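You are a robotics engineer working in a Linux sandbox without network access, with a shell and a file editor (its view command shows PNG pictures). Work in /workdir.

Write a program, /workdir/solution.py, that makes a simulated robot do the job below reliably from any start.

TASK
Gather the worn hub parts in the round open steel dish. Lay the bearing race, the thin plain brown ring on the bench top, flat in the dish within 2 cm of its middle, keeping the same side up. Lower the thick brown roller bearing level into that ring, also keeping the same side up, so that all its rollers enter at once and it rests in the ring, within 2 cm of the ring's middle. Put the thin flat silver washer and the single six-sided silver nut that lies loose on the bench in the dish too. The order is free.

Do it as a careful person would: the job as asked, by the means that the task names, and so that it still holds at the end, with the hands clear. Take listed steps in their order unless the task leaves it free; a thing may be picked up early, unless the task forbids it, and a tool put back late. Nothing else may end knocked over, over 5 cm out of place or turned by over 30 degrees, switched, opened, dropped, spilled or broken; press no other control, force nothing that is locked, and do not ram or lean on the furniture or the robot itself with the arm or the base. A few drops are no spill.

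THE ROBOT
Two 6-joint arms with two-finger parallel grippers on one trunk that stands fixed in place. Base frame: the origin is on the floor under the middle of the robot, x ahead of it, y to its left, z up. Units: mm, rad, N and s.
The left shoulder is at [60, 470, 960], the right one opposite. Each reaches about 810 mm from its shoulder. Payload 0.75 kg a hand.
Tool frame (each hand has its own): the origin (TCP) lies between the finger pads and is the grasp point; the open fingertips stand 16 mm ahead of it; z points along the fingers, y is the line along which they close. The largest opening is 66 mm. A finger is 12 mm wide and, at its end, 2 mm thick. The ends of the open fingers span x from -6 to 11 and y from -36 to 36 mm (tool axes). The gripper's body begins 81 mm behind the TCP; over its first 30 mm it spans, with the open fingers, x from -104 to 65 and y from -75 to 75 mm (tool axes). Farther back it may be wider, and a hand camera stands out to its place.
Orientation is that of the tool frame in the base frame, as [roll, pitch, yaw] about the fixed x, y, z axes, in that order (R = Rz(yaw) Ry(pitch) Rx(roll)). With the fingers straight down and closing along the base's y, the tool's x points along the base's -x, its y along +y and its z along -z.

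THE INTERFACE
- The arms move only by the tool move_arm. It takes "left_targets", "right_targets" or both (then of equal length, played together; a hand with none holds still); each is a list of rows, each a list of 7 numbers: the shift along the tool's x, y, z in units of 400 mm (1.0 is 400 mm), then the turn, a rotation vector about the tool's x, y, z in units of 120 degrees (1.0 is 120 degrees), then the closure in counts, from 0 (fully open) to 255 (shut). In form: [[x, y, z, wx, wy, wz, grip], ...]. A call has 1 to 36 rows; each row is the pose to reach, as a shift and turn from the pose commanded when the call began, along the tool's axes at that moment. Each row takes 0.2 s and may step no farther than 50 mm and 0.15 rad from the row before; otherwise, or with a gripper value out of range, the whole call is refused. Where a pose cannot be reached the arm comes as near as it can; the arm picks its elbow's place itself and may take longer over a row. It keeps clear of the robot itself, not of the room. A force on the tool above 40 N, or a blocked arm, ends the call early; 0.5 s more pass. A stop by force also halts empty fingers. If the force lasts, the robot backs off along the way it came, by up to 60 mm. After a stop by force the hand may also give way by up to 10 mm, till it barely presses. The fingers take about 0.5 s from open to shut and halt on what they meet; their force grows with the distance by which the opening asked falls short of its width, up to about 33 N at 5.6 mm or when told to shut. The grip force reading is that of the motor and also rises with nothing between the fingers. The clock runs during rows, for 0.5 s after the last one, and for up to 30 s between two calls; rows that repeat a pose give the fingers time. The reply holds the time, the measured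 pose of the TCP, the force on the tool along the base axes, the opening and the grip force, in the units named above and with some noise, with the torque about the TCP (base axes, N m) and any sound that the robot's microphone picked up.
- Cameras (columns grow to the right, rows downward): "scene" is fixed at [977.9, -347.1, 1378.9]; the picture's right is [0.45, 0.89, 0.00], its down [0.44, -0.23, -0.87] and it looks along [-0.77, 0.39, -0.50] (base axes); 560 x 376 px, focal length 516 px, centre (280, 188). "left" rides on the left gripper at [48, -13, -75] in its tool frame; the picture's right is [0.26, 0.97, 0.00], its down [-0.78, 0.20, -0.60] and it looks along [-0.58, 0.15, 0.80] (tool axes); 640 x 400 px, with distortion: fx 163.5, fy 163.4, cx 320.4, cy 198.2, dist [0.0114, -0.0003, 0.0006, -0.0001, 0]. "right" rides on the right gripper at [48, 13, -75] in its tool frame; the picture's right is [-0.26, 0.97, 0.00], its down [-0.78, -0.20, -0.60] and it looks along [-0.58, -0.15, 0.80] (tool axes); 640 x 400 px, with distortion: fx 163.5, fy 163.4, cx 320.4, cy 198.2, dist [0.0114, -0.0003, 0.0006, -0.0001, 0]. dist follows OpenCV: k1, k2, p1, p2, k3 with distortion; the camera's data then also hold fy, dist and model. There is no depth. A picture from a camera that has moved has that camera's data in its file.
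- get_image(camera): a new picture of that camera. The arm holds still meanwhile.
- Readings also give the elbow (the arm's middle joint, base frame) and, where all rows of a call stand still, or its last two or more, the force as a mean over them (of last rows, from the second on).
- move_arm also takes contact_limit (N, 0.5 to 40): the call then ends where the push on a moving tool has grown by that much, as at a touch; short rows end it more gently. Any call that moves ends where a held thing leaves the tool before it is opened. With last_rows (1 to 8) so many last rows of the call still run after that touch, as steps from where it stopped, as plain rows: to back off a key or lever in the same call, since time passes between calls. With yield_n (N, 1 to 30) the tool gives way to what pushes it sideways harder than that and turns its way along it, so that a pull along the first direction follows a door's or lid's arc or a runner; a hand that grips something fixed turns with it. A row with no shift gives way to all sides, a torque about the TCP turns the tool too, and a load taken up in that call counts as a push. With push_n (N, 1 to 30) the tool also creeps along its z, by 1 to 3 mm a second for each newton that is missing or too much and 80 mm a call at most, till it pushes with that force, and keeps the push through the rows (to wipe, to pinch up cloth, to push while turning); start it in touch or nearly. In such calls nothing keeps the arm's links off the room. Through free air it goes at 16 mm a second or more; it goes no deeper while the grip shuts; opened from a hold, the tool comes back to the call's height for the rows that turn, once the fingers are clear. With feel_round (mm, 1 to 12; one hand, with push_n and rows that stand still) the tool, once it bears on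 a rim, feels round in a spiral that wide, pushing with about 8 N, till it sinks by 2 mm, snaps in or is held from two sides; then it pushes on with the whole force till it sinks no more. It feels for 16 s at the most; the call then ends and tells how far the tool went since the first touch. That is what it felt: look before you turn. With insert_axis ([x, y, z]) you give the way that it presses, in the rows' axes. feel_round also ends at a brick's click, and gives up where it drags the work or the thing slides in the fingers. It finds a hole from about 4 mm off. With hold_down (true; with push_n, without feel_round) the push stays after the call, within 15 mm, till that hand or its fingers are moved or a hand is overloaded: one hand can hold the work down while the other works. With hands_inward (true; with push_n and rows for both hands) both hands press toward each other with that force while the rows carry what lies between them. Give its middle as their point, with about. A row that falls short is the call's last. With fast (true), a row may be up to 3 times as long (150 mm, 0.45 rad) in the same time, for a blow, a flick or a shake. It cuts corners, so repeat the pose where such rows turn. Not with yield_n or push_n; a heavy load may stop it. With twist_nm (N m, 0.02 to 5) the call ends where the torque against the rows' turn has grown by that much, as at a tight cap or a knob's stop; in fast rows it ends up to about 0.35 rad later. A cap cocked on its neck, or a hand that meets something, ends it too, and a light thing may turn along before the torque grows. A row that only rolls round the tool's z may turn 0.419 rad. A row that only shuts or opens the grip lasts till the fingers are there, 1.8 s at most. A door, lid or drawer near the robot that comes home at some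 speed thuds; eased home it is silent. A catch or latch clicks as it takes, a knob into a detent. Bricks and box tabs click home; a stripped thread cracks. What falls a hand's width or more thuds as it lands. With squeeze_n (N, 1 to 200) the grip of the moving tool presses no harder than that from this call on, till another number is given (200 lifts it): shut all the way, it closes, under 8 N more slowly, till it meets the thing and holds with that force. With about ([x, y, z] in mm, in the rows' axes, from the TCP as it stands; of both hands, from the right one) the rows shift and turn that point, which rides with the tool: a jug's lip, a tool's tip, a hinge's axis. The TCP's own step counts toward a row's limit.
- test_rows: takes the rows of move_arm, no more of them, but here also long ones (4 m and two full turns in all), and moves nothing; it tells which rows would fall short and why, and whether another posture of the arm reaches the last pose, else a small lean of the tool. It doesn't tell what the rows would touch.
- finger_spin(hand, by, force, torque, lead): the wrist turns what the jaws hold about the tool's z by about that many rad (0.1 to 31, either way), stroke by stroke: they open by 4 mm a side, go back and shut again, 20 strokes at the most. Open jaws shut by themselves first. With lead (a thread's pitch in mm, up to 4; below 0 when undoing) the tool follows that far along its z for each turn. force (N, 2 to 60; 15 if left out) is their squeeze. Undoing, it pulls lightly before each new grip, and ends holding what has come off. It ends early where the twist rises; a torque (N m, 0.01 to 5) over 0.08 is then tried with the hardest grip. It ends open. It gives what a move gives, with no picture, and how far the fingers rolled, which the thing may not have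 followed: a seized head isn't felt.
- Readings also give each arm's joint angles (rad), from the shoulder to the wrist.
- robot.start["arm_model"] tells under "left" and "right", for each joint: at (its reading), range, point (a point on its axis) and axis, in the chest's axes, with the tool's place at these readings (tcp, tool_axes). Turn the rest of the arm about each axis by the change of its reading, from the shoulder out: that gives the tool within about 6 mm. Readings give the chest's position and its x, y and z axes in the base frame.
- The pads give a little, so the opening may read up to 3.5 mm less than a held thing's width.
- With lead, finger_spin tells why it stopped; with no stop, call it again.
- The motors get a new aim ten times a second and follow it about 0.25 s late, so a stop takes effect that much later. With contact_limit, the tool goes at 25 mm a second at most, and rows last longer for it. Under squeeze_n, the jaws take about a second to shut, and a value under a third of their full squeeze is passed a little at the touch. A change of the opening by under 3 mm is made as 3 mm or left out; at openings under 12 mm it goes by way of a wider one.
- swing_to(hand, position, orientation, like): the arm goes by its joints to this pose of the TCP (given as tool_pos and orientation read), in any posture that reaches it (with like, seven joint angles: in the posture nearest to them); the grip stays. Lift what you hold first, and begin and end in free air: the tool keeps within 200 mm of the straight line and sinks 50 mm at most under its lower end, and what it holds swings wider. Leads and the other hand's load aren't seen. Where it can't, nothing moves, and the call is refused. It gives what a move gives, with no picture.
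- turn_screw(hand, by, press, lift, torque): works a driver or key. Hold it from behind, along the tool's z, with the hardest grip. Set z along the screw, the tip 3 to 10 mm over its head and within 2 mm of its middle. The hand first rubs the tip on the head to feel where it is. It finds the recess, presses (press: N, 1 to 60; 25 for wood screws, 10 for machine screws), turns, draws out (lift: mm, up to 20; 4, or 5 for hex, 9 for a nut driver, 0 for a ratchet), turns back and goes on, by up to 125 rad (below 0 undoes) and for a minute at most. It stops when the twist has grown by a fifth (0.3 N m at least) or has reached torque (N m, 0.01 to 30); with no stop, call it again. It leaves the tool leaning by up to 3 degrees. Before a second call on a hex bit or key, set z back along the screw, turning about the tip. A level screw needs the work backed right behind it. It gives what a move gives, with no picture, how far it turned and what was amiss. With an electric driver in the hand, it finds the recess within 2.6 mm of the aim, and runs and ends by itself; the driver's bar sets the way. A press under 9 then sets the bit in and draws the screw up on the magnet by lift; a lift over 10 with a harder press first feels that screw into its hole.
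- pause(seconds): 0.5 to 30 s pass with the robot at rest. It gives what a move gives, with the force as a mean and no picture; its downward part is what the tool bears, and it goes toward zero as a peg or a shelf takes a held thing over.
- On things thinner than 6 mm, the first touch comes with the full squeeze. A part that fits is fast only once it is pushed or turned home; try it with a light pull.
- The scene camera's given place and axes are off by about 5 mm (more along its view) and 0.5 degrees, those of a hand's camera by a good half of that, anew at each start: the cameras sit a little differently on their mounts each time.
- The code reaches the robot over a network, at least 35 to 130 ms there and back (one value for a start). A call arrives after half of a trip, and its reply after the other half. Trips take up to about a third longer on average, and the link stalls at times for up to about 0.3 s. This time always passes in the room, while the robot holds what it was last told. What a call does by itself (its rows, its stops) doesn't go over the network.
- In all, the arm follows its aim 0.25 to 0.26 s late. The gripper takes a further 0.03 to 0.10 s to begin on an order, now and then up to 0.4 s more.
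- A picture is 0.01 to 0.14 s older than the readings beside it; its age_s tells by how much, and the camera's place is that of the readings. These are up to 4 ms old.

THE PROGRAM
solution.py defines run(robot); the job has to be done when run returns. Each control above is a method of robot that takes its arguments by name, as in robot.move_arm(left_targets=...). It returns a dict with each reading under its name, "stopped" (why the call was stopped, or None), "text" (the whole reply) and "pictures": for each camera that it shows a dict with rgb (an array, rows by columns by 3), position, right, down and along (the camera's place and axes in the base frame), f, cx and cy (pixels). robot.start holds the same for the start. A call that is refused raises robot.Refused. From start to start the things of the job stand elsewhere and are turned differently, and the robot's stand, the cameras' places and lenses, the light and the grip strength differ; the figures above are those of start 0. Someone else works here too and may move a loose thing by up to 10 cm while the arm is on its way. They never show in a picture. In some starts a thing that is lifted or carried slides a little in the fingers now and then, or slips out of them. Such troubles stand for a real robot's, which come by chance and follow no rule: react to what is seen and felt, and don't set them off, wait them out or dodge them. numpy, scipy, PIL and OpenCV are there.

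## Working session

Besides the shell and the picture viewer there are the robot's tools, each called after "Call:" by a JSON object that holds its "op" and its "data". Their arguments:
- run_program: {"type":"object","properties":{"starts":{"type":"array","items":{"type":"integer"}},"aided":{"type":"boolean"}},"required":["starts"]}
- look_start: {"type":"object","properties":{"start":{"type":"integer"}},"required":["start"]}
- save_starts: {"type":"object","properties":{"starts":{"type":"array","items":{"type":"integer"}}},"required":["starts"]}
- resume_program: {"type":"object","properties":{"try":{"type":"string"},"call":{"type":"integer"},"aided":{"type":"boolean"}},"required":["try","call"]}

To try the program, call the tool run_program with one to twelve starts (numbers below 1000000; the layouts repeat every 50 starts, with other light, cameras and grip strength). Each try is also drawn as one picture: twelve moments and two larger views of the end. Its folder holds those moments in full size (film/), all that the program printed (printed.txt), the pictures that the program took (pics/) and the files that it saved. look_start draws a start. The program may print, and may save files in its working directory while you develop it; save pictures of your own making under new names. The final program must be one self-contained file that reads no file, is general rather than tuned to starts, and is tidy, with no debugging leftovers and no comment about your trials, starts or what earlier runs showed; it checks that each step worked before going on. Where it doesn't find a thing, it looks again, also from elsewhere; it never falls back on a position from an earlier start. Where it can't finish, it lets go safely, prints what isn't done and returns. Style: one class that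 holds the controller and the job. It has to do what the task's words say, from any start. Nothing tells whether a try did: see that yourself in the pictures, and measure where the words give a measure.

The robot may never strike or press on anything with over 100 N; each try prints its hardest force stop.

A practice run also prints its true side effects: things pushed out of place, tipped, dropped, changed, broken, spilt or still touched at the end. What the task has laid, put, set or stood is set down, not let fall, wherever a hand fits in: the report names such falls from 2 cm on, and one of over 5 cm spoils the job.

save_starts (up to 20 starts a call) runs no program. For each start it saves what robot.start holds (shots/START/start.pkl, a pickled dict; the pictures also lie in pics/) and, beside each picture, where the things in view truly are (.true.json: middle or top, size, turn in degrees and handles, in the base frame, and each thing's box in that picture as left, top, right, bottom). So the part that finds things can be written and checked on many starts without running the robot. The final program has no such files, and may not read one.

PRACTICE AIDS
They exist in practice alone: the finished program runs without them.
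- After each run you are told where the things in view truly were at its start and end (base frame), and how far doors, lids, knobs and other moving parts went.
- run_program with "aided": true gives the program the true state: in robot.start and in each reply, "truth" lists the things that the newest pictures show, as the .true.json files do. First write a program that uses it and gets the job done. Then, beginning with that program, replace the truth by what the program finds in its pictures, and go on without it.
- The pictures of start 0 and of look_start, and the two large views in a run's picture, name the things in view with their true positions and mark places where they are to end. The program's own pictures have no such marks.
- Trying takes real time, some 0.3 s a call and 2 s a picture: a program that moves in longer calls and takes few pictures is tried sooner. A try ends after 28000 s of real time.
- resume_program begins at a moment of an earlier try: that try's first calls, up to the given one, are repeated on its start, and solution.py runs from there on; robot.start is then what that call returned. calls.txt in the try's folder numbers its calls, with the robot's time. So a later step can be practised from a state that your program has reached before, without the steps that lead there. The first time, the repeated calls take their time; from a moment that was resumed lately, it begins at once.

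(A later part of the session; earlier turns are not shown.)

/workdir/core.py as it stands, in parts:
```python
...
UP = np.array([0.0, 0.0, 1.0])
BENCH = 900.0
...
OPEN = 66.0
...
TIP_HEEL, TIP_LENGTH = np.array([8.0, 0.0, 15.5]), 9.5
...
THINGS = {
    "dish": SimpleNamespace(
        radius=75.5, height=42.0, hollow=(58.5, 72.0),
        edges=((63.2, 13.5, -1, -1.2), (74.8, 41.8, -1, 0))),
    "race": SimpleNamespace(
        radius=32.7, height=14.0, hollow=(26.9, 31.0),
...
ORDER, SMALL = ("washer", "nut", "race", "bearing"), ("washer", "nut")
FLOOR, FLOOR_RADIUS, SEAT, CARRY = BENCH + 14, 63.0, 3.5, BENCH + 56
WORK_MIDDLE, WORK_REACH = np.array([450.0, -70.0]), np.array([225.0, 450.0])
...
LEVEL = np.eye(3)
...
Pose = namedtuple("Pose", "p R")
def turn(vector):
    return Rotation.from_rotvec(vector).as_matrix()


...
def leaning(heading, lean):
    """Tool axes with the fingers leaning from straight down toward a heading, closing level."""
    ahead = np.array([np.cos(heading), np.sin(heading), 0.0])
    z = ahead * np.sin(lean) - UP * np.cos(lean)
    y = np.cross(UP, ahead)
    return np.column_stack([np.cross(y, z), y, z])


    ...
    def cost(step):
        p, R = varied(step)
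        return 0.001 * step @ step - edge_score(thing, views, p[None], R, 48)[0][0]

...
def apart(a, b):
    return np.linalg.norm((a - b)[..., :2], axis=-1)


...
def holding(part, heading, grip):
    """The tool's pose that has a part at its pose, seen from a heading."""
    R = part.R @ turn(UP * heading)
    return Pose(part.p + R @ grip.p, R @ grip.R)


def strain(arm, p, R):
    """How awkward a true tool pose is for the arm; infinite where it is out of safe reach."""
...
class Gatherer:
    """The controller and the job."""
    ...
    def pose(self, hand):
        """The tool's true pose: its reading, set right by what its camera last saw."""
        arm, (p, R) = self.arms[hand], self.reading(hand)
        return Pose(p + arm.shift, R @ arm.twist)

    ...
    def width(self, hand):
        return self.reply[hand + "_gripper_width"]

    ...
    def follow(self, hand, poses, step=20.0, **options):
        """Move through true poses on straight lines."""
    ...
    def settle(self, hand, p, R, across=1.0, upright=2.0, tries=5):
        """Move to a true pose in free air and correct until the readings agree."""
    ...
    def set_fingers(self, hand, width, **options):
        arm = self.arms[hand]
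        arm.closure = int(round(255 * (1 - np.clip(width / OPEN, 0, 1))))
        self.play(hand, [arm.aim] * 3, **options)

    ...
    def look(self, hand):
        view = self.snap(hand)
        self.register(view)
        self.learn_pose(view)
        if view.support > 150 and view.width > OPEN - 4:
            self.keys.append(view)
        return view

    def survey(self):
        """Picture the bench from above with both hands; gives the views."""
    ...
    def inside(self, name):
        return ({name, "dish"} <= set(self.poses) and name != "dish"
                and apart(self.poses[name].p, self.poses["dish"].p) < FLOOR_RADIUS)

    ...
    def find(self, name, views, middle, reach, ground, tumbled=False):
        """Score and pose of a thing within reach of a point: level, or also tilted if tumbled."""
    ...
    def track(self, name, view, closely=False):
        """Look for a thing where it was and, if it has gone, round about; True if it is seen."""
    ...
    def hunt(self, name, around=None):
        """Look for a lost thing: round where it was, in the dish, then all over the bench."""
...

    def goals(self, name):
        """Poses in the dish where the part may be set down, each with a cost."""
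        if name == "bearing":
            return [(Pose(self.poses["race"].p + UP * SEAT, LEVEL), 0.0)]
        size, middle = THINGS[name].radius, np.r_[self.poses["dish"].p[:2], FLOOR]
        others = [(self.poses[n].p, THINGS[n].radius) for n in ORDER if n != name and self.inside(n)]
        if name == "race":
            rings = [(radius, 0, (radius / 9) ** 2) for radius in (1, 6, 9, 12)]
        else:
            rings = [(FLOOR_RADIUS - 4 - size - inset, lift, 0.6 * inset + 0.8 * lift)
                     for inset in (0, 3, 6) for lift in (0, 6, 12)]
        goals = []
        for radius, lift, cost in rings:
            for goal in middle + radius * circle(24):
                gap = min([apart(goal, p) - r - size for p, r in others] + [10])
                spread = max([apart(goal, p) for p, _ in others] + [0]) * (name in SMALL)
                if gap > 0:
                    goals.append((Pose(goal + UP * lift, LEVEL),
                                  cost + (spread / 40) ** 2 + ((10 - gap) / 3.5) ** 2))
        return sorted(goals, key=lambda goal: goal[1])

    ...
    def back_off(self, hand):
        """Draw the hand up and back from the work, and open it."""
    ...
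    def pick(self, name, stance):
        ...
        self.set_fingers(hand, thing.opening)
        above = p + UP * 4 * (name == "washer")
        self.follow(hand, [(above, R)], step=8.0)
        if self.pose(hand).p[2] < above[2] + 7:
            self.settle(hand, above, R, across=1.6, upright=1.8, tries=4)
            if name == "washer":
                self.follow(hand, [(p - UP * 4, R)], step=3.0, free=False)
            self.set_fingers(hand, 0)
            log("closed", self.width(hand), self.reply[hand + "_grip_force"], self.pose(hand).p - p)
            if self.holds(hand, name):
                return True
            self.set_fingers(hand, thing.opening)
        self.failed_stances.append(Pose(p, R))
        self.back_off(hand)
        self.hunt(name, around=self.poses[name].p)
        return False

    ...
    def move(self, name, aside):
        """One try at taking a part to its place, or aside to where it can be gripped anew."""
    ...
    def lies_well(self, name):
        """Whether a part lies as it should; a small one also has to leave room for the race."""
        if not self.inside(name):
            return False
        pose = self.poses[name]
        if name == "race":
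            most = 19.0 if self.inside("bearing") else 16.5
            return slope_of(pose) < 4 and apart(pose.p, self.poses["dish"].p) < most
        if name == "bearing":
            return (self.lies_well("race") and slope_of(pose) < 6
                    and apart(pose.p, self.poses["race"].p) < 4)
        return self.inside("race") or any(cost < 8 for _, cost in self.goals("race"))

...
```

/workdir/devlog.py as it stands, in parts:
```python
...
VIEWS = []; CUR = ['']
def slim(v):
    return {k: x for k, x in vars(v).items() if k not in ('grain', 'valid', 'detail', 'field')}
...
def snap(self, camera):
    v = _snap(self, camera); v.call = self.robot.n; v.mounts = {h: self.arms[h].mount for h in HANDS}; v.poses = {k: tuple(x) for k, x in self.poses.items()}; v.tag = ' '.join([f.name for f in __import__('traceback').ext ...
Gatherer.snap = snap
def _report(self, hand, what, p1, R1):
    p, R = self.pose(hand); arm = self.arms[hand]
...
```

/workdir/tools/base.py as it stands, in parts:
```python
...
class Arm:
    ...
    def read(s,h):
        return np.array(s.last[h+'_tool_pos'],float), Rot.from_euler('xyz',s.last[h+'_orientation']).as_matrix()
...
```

```bash
cd /workdir && grep -v "find \(dish\|race\|bearing\|nut\)" runs/013_start17/out.txt | sed -n 10,24p | sed 's/  */ /g' | cut -c1-150; grep -v "find \(dish\|race\|bearing\|nut\)" runs/012_start13/out.txt | sed -n 10,42p | sed 's/  */ /g'| cut -c1-150; cat runs/013_start16/printed.txt | tail -5; tail -3 runs/013_start16/calls.txt | cut -c1-200; sed -n 20,27p runs/013_start17/calls.txt | cut -c1-250; grep -h -B1 "closed" runs/01[0-3]*/out.txt | grep -A1 "w [34][09]" | grep -B1 "closed \(2[34]\|0\)" | sed 's/.*err//; s/\[\[.*//; s/  */ /g' | paste - - - | head -0
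```

```text
 ===== washer 1 False
 plan washer 4.36 ('right', array([20., 39.]), '0.5 1.5')
 16 t35 r to [ 304.1 51.5 1012.4] err [-0.6 -0.1 -4. ] [-0.5 0.5 0.5] el 0.94 F [-11 -25 -10] w 66.0 0.1 [[11, 23], [2, 15]]
 17 look r sup 1044 shift [-3.4 4.2 3. ] twist [-0.2 -1.9 0.6] cpu 0.8
 find washer 6 1.13 [312.4 69.2 900. ] 0.00
 18 t38 r to [312.8 69.9 945.3] err [ 1.6 -2. -2.5] [-0.5 0.1 -0.3] el 0.99 F [1 5 8] w 66.0 0.0 [[12, 23], [2, 15]]
 19 t39 r nu [312.8 69.9 945.3] err [-3. -0.2 -2.1] [-0.4 0.5 0.3] el 0.99 F [-11 -25 -6] w 66.0 0.1 [[12, 23], [2, 15]]
 20 t40 r nu [312.8 69.9 945.3] err [ 2.9 -0.3 -0.6] [-0. -0.1 -0. ] el 0.98 F [-10 -21 -4] w 66.0 0.1 [[12, 23], [2, 17]]
 21 t41 r nu [312.8 69.9 945.3] err [ 0.3 0.9 -0.4] [ 0. 0. -0.3] el 0.98 F [ -6 -15 -2] w 66.0 0.1 [[12, 23], [2, 17]]
 22 look r sup 875 shift [-3.3 4.4 3.1] twist [-0.2 -1.9 0.6] cpu 0.6
 find washer 6 1.21 [312.3 69.1 900. ] 0.00
 24 t45 r to [312.7 69.9 921.3] err [-0.7 -0.6 -2.3] [-0.2 -0. 0. ] el 1.05 F [3 6 6] w 40.0 0.1 [[12, 23], [4, 17]]
 25 t46 r nu [312.7 69.9 921.3] err [ 0.4 -0.3 -1.7] [-0.1 0.4 0.1] el 1.04 F [-13 -24 -4] w 40.0 0.0 [[12, 23], [4, 17]]
 26 t47 r to [312.7 69.9 913.3] err [ 1.1 -0. 4.2] [-0. -0.1 -0.1] el 1.05 F [ 5 12 16] w 39.9 0.0 [[12, 23], [4, 17]]
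 closed 0.00 26.00 [2.2 1.1 1.7]
 ===== washer 1
 plan washer 1.73 ('right', array([ 6., 13.]), '0.2 1.0')
 16 t32 r to [ 305.2 -31. 1015.7] err [ 0.9 -3.8 -1.6] [ 0.1 0.3 -0.1] el 1.11 F [-11 -20 -8] w 66.0 0.1 [[9, 23], [3, 22]]
 17 look r sup 1354 shift [ 2.5 -4.1 -1. ] twist [3.2 1.6 2.3] cpu 0.8
 find washer 6 1.16 [307.3 -27.3 900. ] 0.00
 18 t34 r to [308.2 -25.7 944.3] err [-3.1 2.8 -2.3] [-0.1 0.8 -0.1] el 1.27 F [2 4 6] w 66.0 0.2 [[13, 23], [-1, 22]]
 19 t36 r nu [308.2 -25.7 944.3] err [0.5 1. 3.1] [-0.6 0.4 0.4] el 1.25 F [-11 -18 -4] w 66.0 0.0 [[13, 23], [-1, 17]]
 20 look r sup 1152 shift [ 2.3 -3.8 -1.5] twist [3.1 1.8 1.7] cpu 0.6
 find washer 6 0.21 [305.9 -24.6 900. ] 0.00
 find washer 125 0.26 [236.6 -61.8 900. ] 0.00
 21 t39 r to [ 306.1 -29.4 1045.8] err [ 2. -1.3 -3.7] [-0.4 0.2 -0.1] el 0.98 F [ -9 -14 -8] w 66.0 0.0 [[14, 23], [-1, 20]]
 23 t42 r to [ 293.3 -66. 1040. ] err [ 1.3 -0.1 -5.4] [-0.6 0.3 -0.3] el 1.27 F [12 18 6] w 66.0 0.1 [[14, 27], [0, 20]]
 24 look r sup 1261 shift [ 2.6 -5. -1.8] twist [2.3 3. 2.2] cpu 0.7
 25 t46 r to [ 281.8 -59.5 1040. ] err [ 0.5 -0.9 0.7] [0.1 0.5 0.2] el 1.33 F [ 0 -3 -10] w 66.0 0.0 [[14, 27], [0, 19]]
 26 look r sup 1551 shift [ 2.5 -3.5 0.1] twist [3.3 0.1 1.9] cpu 0.8
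 find washer 140 1.04 [273.8 30.8 900. ] 0.00
 find washer 140 0.19 [ 427.1 -147.3 914. ] 0.00
 ===== washer 2
 plan washer 1.73 ('right', array([ 6., 13.]), '0.2 1.0')
 27 t49 r to [ 272. 26.7 1015.7] err [-1.6 1.4 1. ] [0.4 0.2 0. ] el 0.78 F [-11 -26 -10] w 66.0 0.1 [[14, 27], [0, 18]]
 28 look r sup 1406 shift [ 2.1 -3.1 -1.3] twist [3.2 1.6 2.8] cpu 0.8
 find washer 6 1.14 [273.8 30.7 900. ] 0.00
 29 t52 r to [274.5 32.4 944.3] err [ 0.6 -2.5 -3.1] [-0.5 -0. 0.2] el 1.05 F [ -8 -14 -2] w 66.0 0.0 [[14, 27], [4, 18]]
 30 t53 r nu [274.5 32.4 944.3] err [ 0.2 0.7 -0.1] [ 0.2 -0.2 0.2] el 1.03 F [-10 -23 -5] w 66.0 0.1 [[14, 27], [4, 18]]
 31 look r sup 1288 shift [ 1.7 -3.3 -2.1] twist [3.1 1.8 1.9] cpu 0.6
 find washer 6 1.13 [273.8 30.7 900. ] 0.00
 33 t56 r to [274.5 32.4 920.3] err [0.1 1.5 0.6] [ 0.2 -0.1 0.2] el 1.09 F [2 5 7] w 40.0 0.1 [[15, 27], [2, 18]]
 34 t58 r to [274.5 32.4 912.3] err [0.3 1.2 6.4] [ 0.8 -0.3 -0.1] el 1.11 F [ 6 16 17] w 40.0 0.0 [[15, 27], [2, 18]]
 closed 24.20 24.30 [0.5 0.6 2.5]
 36 t64 r to [ 490.8 -104.6 972.9] err [-0.5 -2.7 -2.4] [-0.6 0.3 -0.1] el 0.97 F [-21 -16 -6] w 24.2 23.9 [[14, 27], [2, 21]]
 37 look r sup 670 shift [ 1. -4.2 -1.8] twist [2.4 2.7 1.9] cpu 0.5
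 38 t66 r nu [ 490.8 -104.6 972.9] err [ 1. 0.8 -0.2] [-0.3 0.5 0.3] el 0.96 F [-19 -14 -5] w 24.2 23.8 [[14, 27], [2, 21]]
 39 t67 r to [ 490.8 -104.6 938.9] err [-1. 0.7 -0.8] [-0.3 0.2 0.1] el 1.08 F [20 14 3] w 24.2 24.2 [[14, 27], [0, 21]]
325 464.9 s move_arm
326 465.8 s move_arm
327 465.9 s get_image
20 40.0 s move_arm
21 41.0 s move_arm
22 41.1 s get_image
23 43.1 s move_arm
24 44.7 s move_arm
25 45.8 s move_arm
26 47.2 s move_arm
27 48.6 s move_arm
```

```bash
cd /workdir && python3 - <<'EOF'
s=open('core.py').read()
def rep(a,b,n=1):
    global s
    assert s.count(a)==n,(a,s.count(a))
    s=s.replace(a,b)
rep('''        if view.support > 150 and view.width > OPEN - 4:
''','''        if view.support > 150 and view.width > OPEN - 4 and len(self.keys) < 24:
''')
rep('''    def goals(self, name):
        """Poses in the dish where the part may be set down, each with a cost."""''','''    def goals(self, name, among=ORDER):
        """Poses in the dish where the part may be set down among the others, each with a cost."""''')
rep("THINGS[n].radius) for n in ORDER if n != name","THINGS[n].radius) for n in among if n != name")
rep('''        return self.inside("race") or any(cost < 8 for _, cost in self.goals("race"))''',
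'''        so_far = SMALL[:SMALL.index(name) + 1]
        return self.inside("race") or any(cost < 6 for _, cost in self.goals("race", so_far))''')
open('core.py','w').write(s)
s=open('devlog.py').read()
rep("VIEWS.append(v); return v","VIEWS.append(v)\n    if len(VIEWS) > 9: VIEWS[-3] = SimpleNamespace(**slim(VIEWS[-3]))\n    return v")
open('devlog.py','w').write(s)
EOF
cat > exp_washer.py <<'EOF'


def gather(self):
    rng = np.random.default_rng()
    views = self.survey()
    for name in THINGS:
        self.poses[name] = self.find(name, views, WORK_MIDDLE, WORK_REACH, BENCH)[1]
    self.goals = lambda name, among=None: [(Pose(np.r_[self.poses['dish'].p[:2] + [5, 0], FLOOR], LEVEL), 0.0)]
    CUR[0] = 'washer'
    for k in range(4):
        if not self.inside('washer'): self.move('washer', False)
    thing = THINGS['washer']; hand = self.active; arm = self.arms[hand]
    for trial in range(60):
        if 'washer' not in self.poses or not self.inside('washer'): break
        if apart(self.poses['washer'].p, self.poses['dish'].p) > 22:
            self.set_fingers(hand, OPEN, squeeze_n=200); self.back_off(hand); self.move('washer', False); hand = self.active; arm = self.arms[hand]; continue
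        lean = rng.choice([13, 20, 27, 33]); ahead = rng.uniform(-7, 8); side = rng.uniform(-3, 3); squeeze = rng.choice([6, 200])
        grip = Pose(np.array([-ahead, side, 0]) - leaning(0, np.radians(lean)) @ TIP_HEEL, leaning(0, np.radians(lean)))
        heading = np.arctan2(*(self.poses['washer'].p - arm.shoulder)[1::-1])
        p, R = holding(self.poses['washer'], heading, grip)
        if strain(arm, p, R) > 5: continue
        self.settle(hand, p + UP * 35, R, across=4, upright=8)
        if not self.track('washer', self.look(hand), True):
            self.back_off(hand); self.hunt('washer', p); hand = self.active; arm = self.arms[hand]; continue
        w = self.poses['washer']
        if apart(w.p, self.poses['dish'].p) > 24: continue
        p, R = holding(w, heading, grip)
        self.follow(hand, [(p + UP * 4, R)], step=8.0); self.settle(hand, p + UP * 4, R, across=2.5, upright=1.8, tries=2)
        self.follow(hand, [(p - UP * 4, R)], step=3.0, free=False)
        q, S = self.pose(hand); heel = turn(UP * -heading) @ (w.p - q - S @ TIP_HEEL); roll = np.degrees(np.arcsin(S[2, 1]))
        self.set_fingers(hand, 0, squeeze_n=float(squeeze)); w1 = self.width(hand); rise = self.pose(hand).p[2] - q[2]; f = self.reply[hand + '_grip_force']
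        if w1 > 5: self.follow(hand, [(p + UP * 14, R), (p - UP * 2, R)], step=5.0, free=False)
        print('TRIAL lean %d squeeze %3d ahead %5.1f side %4.1f z %4.1f roll %4.1f width %4.1f %4.1f force %4.1f rise %4.1f' % (lean, squeeze, heel[0], heel[1], -heel[2], roll, w1, self.width(hand), f, rise))
        self.set_fingers(hand, 40)
Gatherer.gather = gather
EOF
cat core.py devlog.py exp_washer.py > solution.py
```

```text
(no output)
```

Call:
{"op": "run_program", "data": {"starts": [17,14]}}

```text
start 17: the program ran to its end; ended at 647 s after 408 calls; force stops 5, the hardest at 44 N; side effects: none; picture: runs/014_start17/film.png
truly, at the start (base frame, mm): worn bearing race middle [479.0, 102.0, 907.0], turned 159.0 degrees; dish top [517.0, -39.0, 914.0], turned 169.0 degrees; used outer wheel bearing middle [463.0, -250.0, 908.0], turned -116.0 degrees; flat washer middle [312.0, 70.0, 901.0], turned -29.0 degrees; parts dish middle [517.0, -39.0, 921.0], turned 169.0 degrees; large hex nut middle [370.0, -100.0, 905.0], turned -90.0 degrees; hand ratchet middle [550.0, 318.0, 910.0], turned -90.0 degrees
truly, at the end (base frame, mm): worn bearing race middle [479.0, 102.0, 907.0], turned 159.0 degrees; dish top [518.0, -49.0, 914.0], turned 166.0 degrees; used outer wheel bearing middle [463.0, -250.0, 908.0], turned -116.0 degrees; flat washer middle [472.0, -63.0, 915.0], turned -163.0 degrees; parts dish middle [518.0, -49.0, 921.0], turned 166.0 degrees; large hex nut middle [370.0, -100.0, 905.0], turned -90.0 degrees; hand ratchet reverse lever middle [546.0, 381.0, 919.0], turned to -30.0 degrees (shut -30.0, open 30.0); hand ratchet drive square middle [550.0, 410.0, 921.0], turned to -0.0 degrees (shut 0.0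, open 360.0); hand ratchet middle [550.0, 318.0, 910.0], turned -90.0 degrees; red shop rag middle [430.0, 629.0, 903.0], its own corners [[311.0, 744.0, 901.0], [316.0, 517.0, 901.0], [549.0, 518.0, 901.0], [550.0, 744.0, 901.0]], 97% lying open; short socket middle [610.0, -495.0, 917.0], turned -139.0 degrees; short socket middle [618.0, -474.0, 918.0], turned -35.0 degrees; short socket middle [604.0, -516.0, 917.0], turned -107.0 degrees; short socket middle [624.0, -450.0, 918.0], turned -109.0 degrees; short socket middle [599.0, -536.0, 917.0], turned -131.0 degrees; short socket middle [633.0, -424.0, 918.0], turned -105.0 degrees
truly, parts that move: cordless ratchet trigger slides from 0 (shut) to 4 (open) mm: -0 at the start, -0 to -0 on the way, -0 at the end; hand ratchet reverse lever turns from -30 (shut) to 30 (open) degrees: -30 at the start, -30 to -30 on the way, -30 at the end; hand ratchet drive square turns from 0 (shut) to 360 (open) degrees: -0 at the start, -0 to -0 on the way, -0 at the end; cordless ratchet reverse lever turns from -30 (shut) to 30 (open) degrees: -30 at the start, -30 to -30 on the way, -30 at the end; cordless ratchet drive square turns from 0 (shut) to 360 (open) degrees: 0 at the start, 0 to 0 on the way, 0 at the end
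solution.py:919: RuntimeWarning: invalid value encountered in sqrt
  out, room = np.hypot(*wrist[:2]), np.sqrt(580 ** 2 - wrist[2] ** 2)
Not in place: nut, race, bearing

start 14: the program ran to its end; ended at 914 s after 537 calls; force stops 0; side effects: none; picture: runs/014_start14/film.png
truly, at the start (base frame, mm): worn bearing race middle [505.0, 104.0, 907.0], turned 103.0 degrees; dish top [494.0, -47.0, 914.0], turned 174.0 degrees; used outer wheel bearing middle [417.0, -185.0, 908.0], turned 5.0 degrees; flat washer middle [317.0, -61.0, 901.0], turned -73.0 degrees; parts dish middle [494.0, -47.0, 921.0], turned 174.0 degrees; large hex nut middle [370.0, -100.0, 905.0], turned -90.0 degrees; red shop rag middle [430.0, 629.0, 903.0], its own corners [[311.0, 744.0, 901.0], [316.0, 517.0, 901.0], [549.0, 518.0, 901.0], [550.0, 744.0, 901.0]], 97% lying open; grease brush middle [398.0, 463.0, 904.0], turned -89.0 degrees; hub dust cap middle [610.0, 630.0, 920.0], turned -90.0 degrees; hand ratchet drive square middle [550.0, 410.0, 921.0], turned to -0.0 degrees (shut 0.0, open 360.0); hand ratchet reverse lever middle [546.0, 381.0, 919.0], turned to -30.0 degrees (shut -30.0, open 30.0); hub dust cap middle [630.0, 720.0, 920.0], turned -90.0 degrees
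truly, at the end (base frame, mm): worn bearing race middle [505.0, 104.0, 907.0], turned 103.0 degrees; dish top [500.0, -44.0, 914.0], turned 174.0 degrees; used outer wheel bearing middle [417.0, -185.0, 908.0], turned 5.0 degrees; flat washer middle [469.0, -64.0, 915.0], turned -62.0 degrees; parts dish middle [500.0, -44.0, 921.0], turned 174.0 degrees; large hex nut middle [370.0, -100.0, 905.0], turned -90.0 degrees; grease brush middle [398.0, 463.0, 904.0], turned -89.0 degrees; hand ratchet reverse lever middle [546.0, 381.0, 919.0], turned to -30.0 degrees (shut -30.0, open 30.0); hand ratchet drive square middle [550.0, 410.0, 921.0], turned to -0.0 degrees (shut 0.0, open 360.0); hand ratchet middle [550.0, 318.0, 910.0], turned -90.0 degrees; red shop rag middle [430.0, 629.0, 903.0], its own corners [[311.0, 744.0, 901.0], [316.0, 517.0, 901.0], [549.0, 518.0, 901.0], [550.0, 744.0, 901.0]], 97% lying open; short socket middle [618.0, -474.0, 918.0], turned -35.0 degrees; short socket middle [625.0, -450.0, 918.0], turned -109.0 degrees; short socket middle [633.0, -424.0, 918.0], turned -105.0 degrees; short socket middle [641.0, -396.0, 918.0], turned -103.0 degrees; socket tray middle [654.0, -418.0, 919.0], turned -105.0 degrees
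truly, parts that move: hand ratchet drive square turns from 0 (shut) to 360 (open) degrees: -0 at the start, -0 to -0 on the way, -0 at the end; hand ratchet reverse lever turns from -30 (shut) to 30 (open) degrees: -30 at the start, -30 to -30 on the way, -30 at the end; universal joint head turns from -28 (shut) to 28 (open) degrees: 13 at the start, 13 to 13 on the way, 13 at the end; cordless ratchet trigger slides from 0 (shut) to 4 (open) mm: -0 at the start, -0 to -0 on the way, -0 at the end; cordless ratchet reverse lever turns from -30 (shut) to 30 (open) degrees: -30 at the start, -30 to -30 on the way, -30 at the end; cordless ratchet drive square turns from 0 (shut) to 360 (open) degrees: 0 at the start, 0 to 0 on the way, 0 at the end
Not in place: nut, race, bearing
```

```bash
cd /workdir && grep -h TRIAL runs/014*/out.txt | sort -k3,3n -k5,5n -k7,7n | awk '{printf "%s/%s a%s s%s z%s r%s w%s,%s f%s up%s\n",$3,$5,$7,$9,$11,$13,$15,$16,$18,$20}' | paste - - ; grep -n "STOP" runs/014_start17/out.txt | cut -c1-170
```

```text
13/6 a-0.7 s2.6 z1.0 r-0.1 w24.6,24.6 f7.0 up0.3	13/6 a0.8 s0.8 z1.1 r-0.0 w24.6,24.6 f8.1 up0.0
13/6 a4.8 s0.5 z2.0 r-0.3 w24.6,0.6 f6.9 up0.3	13/6 a4.8 s-1.3 z-0.4 r0.1 w23.7,0.0 f4.1 up0.3
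13/6 a6.2 s-2.1 z1.2 r-0.0 w24.5,24.5 f8.9 up0.1	13/6 a7.4 s0.5 z1.1 r-0.0 w16.2,0.0 f3.4 up0.2
13/200 a-6.1 s-1.2 z1.0 r-0.0 w0.0,0.0 f25.9 up0.3	13/200 a-0.5 s-0.3 z1.3 r-0.1 w23.9,23.9 f33.1 up0.0
13/200 a6.4 s0.2 z1.4 r-0.2 w0.0,0.0 f25.5 up2.0	20/6 a-3.0 s3.0 z1.0 r-0.0 w24.8,24.6 f5.8 up0.1
20/6 a-2.1 s-0.1 z1.2 r-0.1 w24.6,24.6 f6.9 up0.1	20/6 a-1.2 s1.9 z1.0 r0.0 w24.6,24.6 f7.7 up-0.1
20/6 a-1.2 s-1.4 z0.9 r-0.0 w24.8,24.8 f4.7 up0.2	20/6 a-0.6 s2.3 z1.2 r0.1 w0.0,0.0 f26.0 up1.9
20/6 a1.8 s-0.7 z1.2 r-0.1 w24.6,24.6 f7.1 up-0.1	20/6 a3.4 s-2.3 z1.2 r-0.1 w24.6,24.6 f7.0 up0.2
20/6 a4.1 s-0.8 z1.2 r-0.1 w24.6,24.6 f7.4 up0.0	20/6 a4.3 s2.1 z0.1 r0.0 w23.7,0.0 f4.8 up0.6
20/6 a5.7 s-0.4 z0.2 r0.0 w0.0,0.0 f10.9 up2.7	20/6 a5.9 s-2.1 z0.5 r-0.1 w0.0,0.0 f21.2 up1.6
20/6 a6.4 s-2.1 z0.9 r0.1 w21.8,0.0 f5.4 up0.4	20/6 a6.7 s1.1 z1.3 r-0.1 w0.0,0.0 f5.4 up1.9
20/200 a-5.4 s-0.1 z0.6 r0.3 w0.0,0.0 f24.7 up-0.1	20/200 a-3.2 s2.1 z1.5 r0.0 w23.9,23.9 f32.5 up0.1
20/200 a-2.0 s-2.7 z1.0 r-0.0 w23.7,23.7 f32.7 up0.3	20/200 a-0.0 s1.8 z-2.8 r0.0 w23.9,23.9 f33.2 up0.2
20/200 a2.5 s-1.1 z1.1 r-0.0 w23.9,23.9 f32.3 up0.0	20/200 a3.0 s-0.3 z1.2 r-0.0 w23.9,23.9 f33.7 up0.0
20/200 a3.0 s-0.4 z1.2 r-0.1 w23.9,23.9 f33.2 up0.1	20/200 a3.7 s-0.6 z0.1 r0.0 w24.0,24.0 f33.5 up-0.1
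20/200 a7.9 s-0.9 z3.8 r0.0 w0.0,0.0 f25.4 up-4.5	27/6 a-7.1 s-3.1 z1.1 r-0.1 w0.0,0.0 f25.8 up0.1
27/6 a-7.0 s-2.3 z0.5 r0.2 w0.0,0.0 f1.5 up0.2	27/6 a-5.6 s-1.9 z1.2 r-0.0 w0.0,0.0 f25.5 up0.2
27/6 a-5.1 s-2.6 z1.3 r0.1 w0.0,0.0 f0.0 up0.3	27/6 a-4.3 s-2.4 z1.0 r-0.0 w24.6,24.6 f7.9 up0.1
27/6 a-2.2 s2.0 z1.1 r-0.1 w24.8,24.8 f5.3 up0.3	27/6 a3.5 s-1.3 z0.7 r-0.1 w24.6,11.5 f6.3 up0.2
27/6 a3.8 s-2.8 z1.7 r0.2 w24.6,24.6 f7.2 up0.1	27/6 a5.8 s-1.1 z0.7 r0.0 w18.6,0.0 f3.5 up0.1
27/6 a6.1 s-0.6 z1.2 r0.0 w0.0,0.0 f7.4 up1.6	27/200 a-1.6 s1.4 z0.5 r0.0 w24.0,24.0 f32.8 up0.1
27/200 a2.3 s-3.3 z1.1 r-0.0 w23.9,23.9 f33.4 up0.1	27/200 a2.6 s2.5 z1.6 r-0.0 w0.0,0.0 f26.3 up-0.2
27/200 a2.9 s1.9 z1.4 r0.1 w23.9,23.9 f33.2 up0.0	27/200 a2.9 s-0.7 z1.5 r-0.0 w23.9,23.9 f33.0 up0.0
27/200 a3.5 s2.2 z1.4 r-0.0 w0.0,0.0 f26.3 up-0.1	27/200 a4.9 s0.7 z1.4 r0.0 w0.0,0.0 f25.6 up1.3
27/200 a5.7 s-0.4 z1.2 r0.0 w0.0,0.0 f25.5 up1.5	27/200 a5.8 s1.6 z1.4 r-0.1 w0.0,0.0 f25.3 up0.0
33/6 a-8.1 s-0.8 z1.4 r-0.1 w0.0,0.0 f12.2 up0.2	33/6 a-7.8 s0.0 z0.6 r-0.0 w0.0,0.0 f1.9 up0.0
33/6 a-6.2 s-3.2 z1.4 r-0.0 w0.0,0.0 f0.0 up0.1	33/6 a-5.9 s1.5 z0.7 r-0.1 w0.0,0.0 f16.0 up0.0
33/6 a-1.9 s1.8 z1.4 r-0.0 w24.6,24.6 f7.9 up0.1	33/6 a-1.5 s-0.9 z0.7 r0.2 w24.6,24.6 f8.5 up0.0
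33/6 a-0.8 s1.8 z1.0 r-0.0 w24.6,24.6 f6.7 up0.2	33/6 a6.0 s0.2 z1.4 r-0.1 w0.0,0.0 f9.0 up0.0
33/200 a-9.0 s1.0 z0.8 r-0.2 w0.0,0.0 f22.8 up0.1	33/200 a-8.9 s-3.2 z0.9 r-0.0 w0.0,0.0 f26.0 up0.1
33/200 a-6.5 s-3.1 z1.4 r0.0 w0.0,0.0 f22.3 up0.0	33/200 a-4.4 s1.0 z0.6 r0.1 w24.0,24.0 f33.1 up0.1
33/200 a-3.1 s1.9 z1.1 r0.0 w24.1,24.1 f33.0 up-0.1	33/200 a-1.4 s3.0 z1.2 r-0.1 w23.9,23.9 f32.7 up0.0
33/200 a-0.9 s-0.5 z1.4 r0.1 w23.9,23.9 f33.0 up0.1	33/200 a3.0 s1.0 z1.1 r0.0 w0.0,0.0 f26.0 up0.1
33/200 a3.6 s-1.0 z0.9 r-0.0 w0.0,0.0 f25.8 up-0.1	
40:   STOP 31 move_arm stopped in row 3 (right hand): the held thing left the tool; the commanded pose is now the measured one
90:   STOP 65 move_arm stopped in row 2 (right hand): the force on the tool passed its limit at 40 N (the readings are from after the stop); the commanded pose is now the
118:   STOP 93 move_arm stopped in row 3 (right hand): the force on the tool passed its limit at 40 N (the readings are from after the stop); the commanded pose is now th
155:   STOP 124 move_arm stopped in row 3 (right hand): the force on the tool passed its limit at 40 N (the readings are from after the stop); the commanded pose is now t
158:   STOP 127 move_arm stopped in row 4 (right hand): the held thing left the tool; the commanded pose is now the measured one
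208:   STOP 173 move_arm stopped in row 3 (right hand): the force on the tool passed its limit at 44 N (the readings are from after the stop); the commanded pose is now t
399:   STOP 327 move_arm stopped in row 7 (right hand): the held thing left the tool; the commanded pose is now the measured one
436:   STOP 360 move_arm stopped in row 3 (right hand): the force on the tool passed its limit at 40 N (the readings are from after the stop); the commanded pose is now t
```

```bash
cd /workdir && f=runs/014_start17/out.txt; sed -n '87,93p;205,211p' $f | sed 's/  */ /g' | cut -c1-140; grep -h -B9 -A4 "lean 20 squeeze   6 ahead  -0.6" runs/014*/out.txt | sed 's/  */ /g' | cut -c1-140; grep -n " to \[" $f | awk -F'[][]' '{split($2,a," "); if (a[3]>1100 || $2 ~ /nan/) print}' | sed 's/  */ /g' | cut -c1-140 | head; tail -12 $f | sed 's/  */ /g' | cut -c1-140
```

```text
 find washer 6 0.72 [525.9 -37.2 914. ] 0.00
 63 t104 r to [527.4 -37.4 935.3] err [ 0.2 -1.4 -5.1] [-0.7 0.4 -0.1] el 0.51 F [ 8 8 -3] w 66.0 0.1 [[29, 43], [-4, 12]]
 64 t106 r nu [527.4 -37.4 935.3] err [1.4 0.2 5.2] [ 0.2 -0.1 -0.2] el 0.47 F [-3 -2 -9] w 66.0 0.0 [[29, 43], [-4, 6]]
 STOP 65 move_arm stopped in row 2 (right hand): the force on the tool passed its limit at 40 N (the readings are from after the stop); the 
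 65 t107 r nu [527.4 -37.4 935.3] err [1.9 0.7 8.4] [ 0.6 -0.5 -0. ] el 0.48 F [-21 -20 -7] w 66.0 0.0 [[29, 43], [-4, 6]]
 66 t109 r to [527.4 -37.4 927.3] err [1.2 0.3 1.3] [ 0.4 -0.5 -0.1] el 0.57 F [-1 -2 -4] w 66.0 0.1 [[29, 43], [-4, 6]]
 68 t113 r to [527.4 -37.4 929.3] err [-0. 0.3 -0.9] [ 0.4 0.1 -0.1] el 0.56 F [28 28 6] w 23.9 33.2 [[29, 43], [-4, 6]]
 find washer 125 0.69 [537. -26.1 914. ] 0.00
 find washer 125 0.35 [416.6 38.8 900. ] 0.00
 172 t274 r to [535.6 -25.9 935.3] err [-11.3 -10.5 -3.5] [-1.8 2. -0. ] el 0.40 F [-21 -19 20] w 40.0 0.0 [[31, 81], [15, 56]]
 STOP 173 move_arm stopped in row 3 (right hand): the force on the tool passed its limit at 44 N (the readings are from after the stop); the
 173 t275 r to [535.6 -25.9 935.3] err [-11.8 -10. -4.1] [-2.2 2.5 -0. ] el 0.40 F [-3 -4 -1] w 40.0 0.0 [[31, 81], [15, 56]]
 174 t276 r to [535.6 -25.9 935.3] err [-7.5 -6.9 -3.7] [-1.4 1.4 0.1] el 0.40 F [-8 -8 24] w 40.0 0.1 [[25, 81], [15, 56]]
 175 t278 r to [535.6 -25.9 927.3] err [-3.3 -3.3 7.8] [-0.2 0.2 0.1] el 0.40 F [-9 -8 24] w 40.0 0.1 [[25, 81], [15, 56]]
 401 t693 r to [504.9 -47. 927.4] err [2.5 0.5 5.6] [ 0.6 -0.7 -0.3] el 1.11 F [12 8 14] w 39.9 0.0 [[15, 32], [5, 23]]
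TRIAL lean 27 squeeze 200 ahead 2.6 side 2.5 z 1.6 roll -0.0 width 0.0 0.0 force 26.3 rise -0.2
 404 t697 r to [509.9 -42.3 966.3] err [-0.9 0. -1. ] [ 0.1 -0.4 0.1] el 0.74 F [-24 -22 -8] w 40.0 0.1 [[10, 32], [5, 29]]
 405 look r sup 1084 shift [-0.3 0.2 -0.8] twist [ 1.1 -0. -0.2] cpu 0.8
 find washer 6 0.44 [513.8 -36.3 914. ] 0.00
 find washer 125 0.56 [518.4 -36.1 914. ] 0.00
 find washer 125 0.25 [435.5 53.1 900. ] 0.00
 406 t700 r to [516. -35.9 935.3] err [ 1.8 -0.2 -1. ] [ 0.2 -0.2 -0.2] el 0.72 F [-23 -20 -4] w 40.0 0.0 [[11, 32], [5, 30]]
 407 t702 r to [516. -35.9 927.3] err [ 1.2 -0.3 5.2] [ 0.5 -0.4 -0.3] el 0.75 F [25 23 5] w 40.0 0.0 [[11, 32], [5, 30]]
TRIAL lean 20 squeeze 6 ahead -0.6 side 2.3 z 1.2 roll 0.1 width 0.0 0.0 force 26.0 rise 1.9
 410 t708 r to [511.8 -42. 966.4] err [ 0.2 -0.8 -0.8] [-0.2 0. 0. ] el 0.95 F [22 22 5] w 40.0 0.1 [[11, 32], [5, 30]]
 411 look r sup 1035 shift [-0.7 0.6 -0.5] twist [ 0.9 -0. -0.4] cpu 0.8
 find washer 6 0.49 [518.3 -31.9 914. ] 0.00
 find washer 125 0.49 [518.2 -31.9 914. ] 0.00
1: 2 t2 r to [ 330. -190. 1110.] err [-0.1 -0.2 -2.5] [-0.4 -0.1 -0.3] el 1.30 F [13 16 11] w 66.0 0.1 [[8, 24], [2, 13]]
2: 4 t4 r to [ 420. -190. 1105.] err [-0.3 -0.6 -1.9] [-0.5 0.4 0.1] el 1.14 F [-16 -11 -10] w 66.0 0.1 [[10, 24], [2, 13]]
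5: 9 t10 l to [ 330. 190. 1110.] err [ 1.3 -0.7 -0.8] [ 0.3 -0.3 0.1] el 1.29 F [ 11 -14 9] w 66.0 0.0 [[8, 26], [-2, 13]]
6: 11 t12 l to [ 420. 190. 1105.] err [ 0.9 -0.3 -2.2] [ 0.2 0. -0.2] el 1.14 F [-8 5 -4] w 66.0 0.0 [[9, 26], [-2, 14]]
254: 209 t333 r to [ 449.6 -79.7 1117.4] err [-8.5 -6.8 10.6] [ 1.8 -1.1 -0.6] el 0.84 F [ 0 -2 -9] w 66.0 0.0 [[24, 48], [7, 68]]
280: 227 t362 r to [ 452.1 -84. 1113.1] err [-6.8 -5.2 0.7] [ 0.8 -0.2 -1.1] el 0.83 F [ -1 -1 -10] w 66.0 0.0 [[18, 30], [11, 68]]
474: 391 t614 r to [ 436.2 -91. 1110.5] err [-6.4 -5.3 -4.5] [ 0. 0.3 -0.4] el 0.85 F [-16 -20 -15] w 66.0 0.1 [[22, 47], [4, 52]]
476: 394 t619 r to [ 392.9 -126.1 1176.9] err [-12.2 -8.6 -2.6] [ 0.2 0.4 -0.5] el 0.87 F [ 1 -1 -11] w 66.0 0.0 [[22, 41], [4, 58]]
478: 397 t624 r to [ 332.2 -180.6 1245.9] err [-14.7 -12.4 -6.6] [ 0.2 0.2 -0.3] el 0.92 F [ 1 0 -11] w 66.0 0.0 [[22, 35], [4, 64]]
480: 400 t630 r to [ 250.1 -267.4 1310.8] err [-17.3 -15.2 -12.7] [ 0.2 0.3 -0. ] el 0.96 F [ 1 0 -11] w 66.0 0.1 [[22, 29], [4, 70]]
 394 t619 r to [ 392.9 -126.1 1176.9] err [-12.2 -8.6 -2.6] [ 0.2 0.4 -0.5] el 0.87 F [ 1 -1 -11] w 66.0 0.0 [[22, 41], [4, 58]]
 plan washer 83.12 ('right', array([20., 27.]), '80.8 0.9')
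 397 t624 r to [ 332.2 -180.6 1245.9] err [-14.7 -12.4 -6.6] [ 0.2 0.2 -0.3] el 0.92 F [ 1 0 -11] w 66.0 0.0 [[22, 35], [4, 64]]
 plan washer 83.12 ('right', array([20., 27.]), '80.8 0.9')
 400 t630 r to [ 250.1 -267.4 1310.8] err [-17.3 -15.2 -12.7] [ 0.2 0.3 -0. ] el 0.96 F [ 1 0 -11] w 66.0 0.1 [[22, 29], [4, 70]]
 plan washer 83.12 ('right', array([20., 27.]), '80.8 0.9')
 403 t635 r to [ 214.3 -292.5 1369.2] err [ 54.8 60.4 -63.1] [-0.5 -6.5 3.5] el 0.76 F [ -7 -11 -26] w 66.0 0.1 [[16, 29], [4, 76]]
 plan washer 83.12 ('right', array([20., 27.]), '80.8 0.9')
 406 t642 r to [ 245.4 -242.5 1374.6] err [ 48.5 52.1 -110.7] [-12.3 0.7 4.7] el 0.71 F [-3 -2 2] w 66.0 0.0 [[10, 29], [4, 82]]
 plan washer 83.12 ('right', array([20., 27.]), '80.8 0.9')
 408 t647 r to [ 330. -400. 1100.] err [-11.4 3.6 -13.3] [ 0.4 -0.1 1.1] el 1.84 F [4 3 8] w 66.0 0.2 [[10, 23], [10, 82]]
Not in place: nut, race, bearing
```

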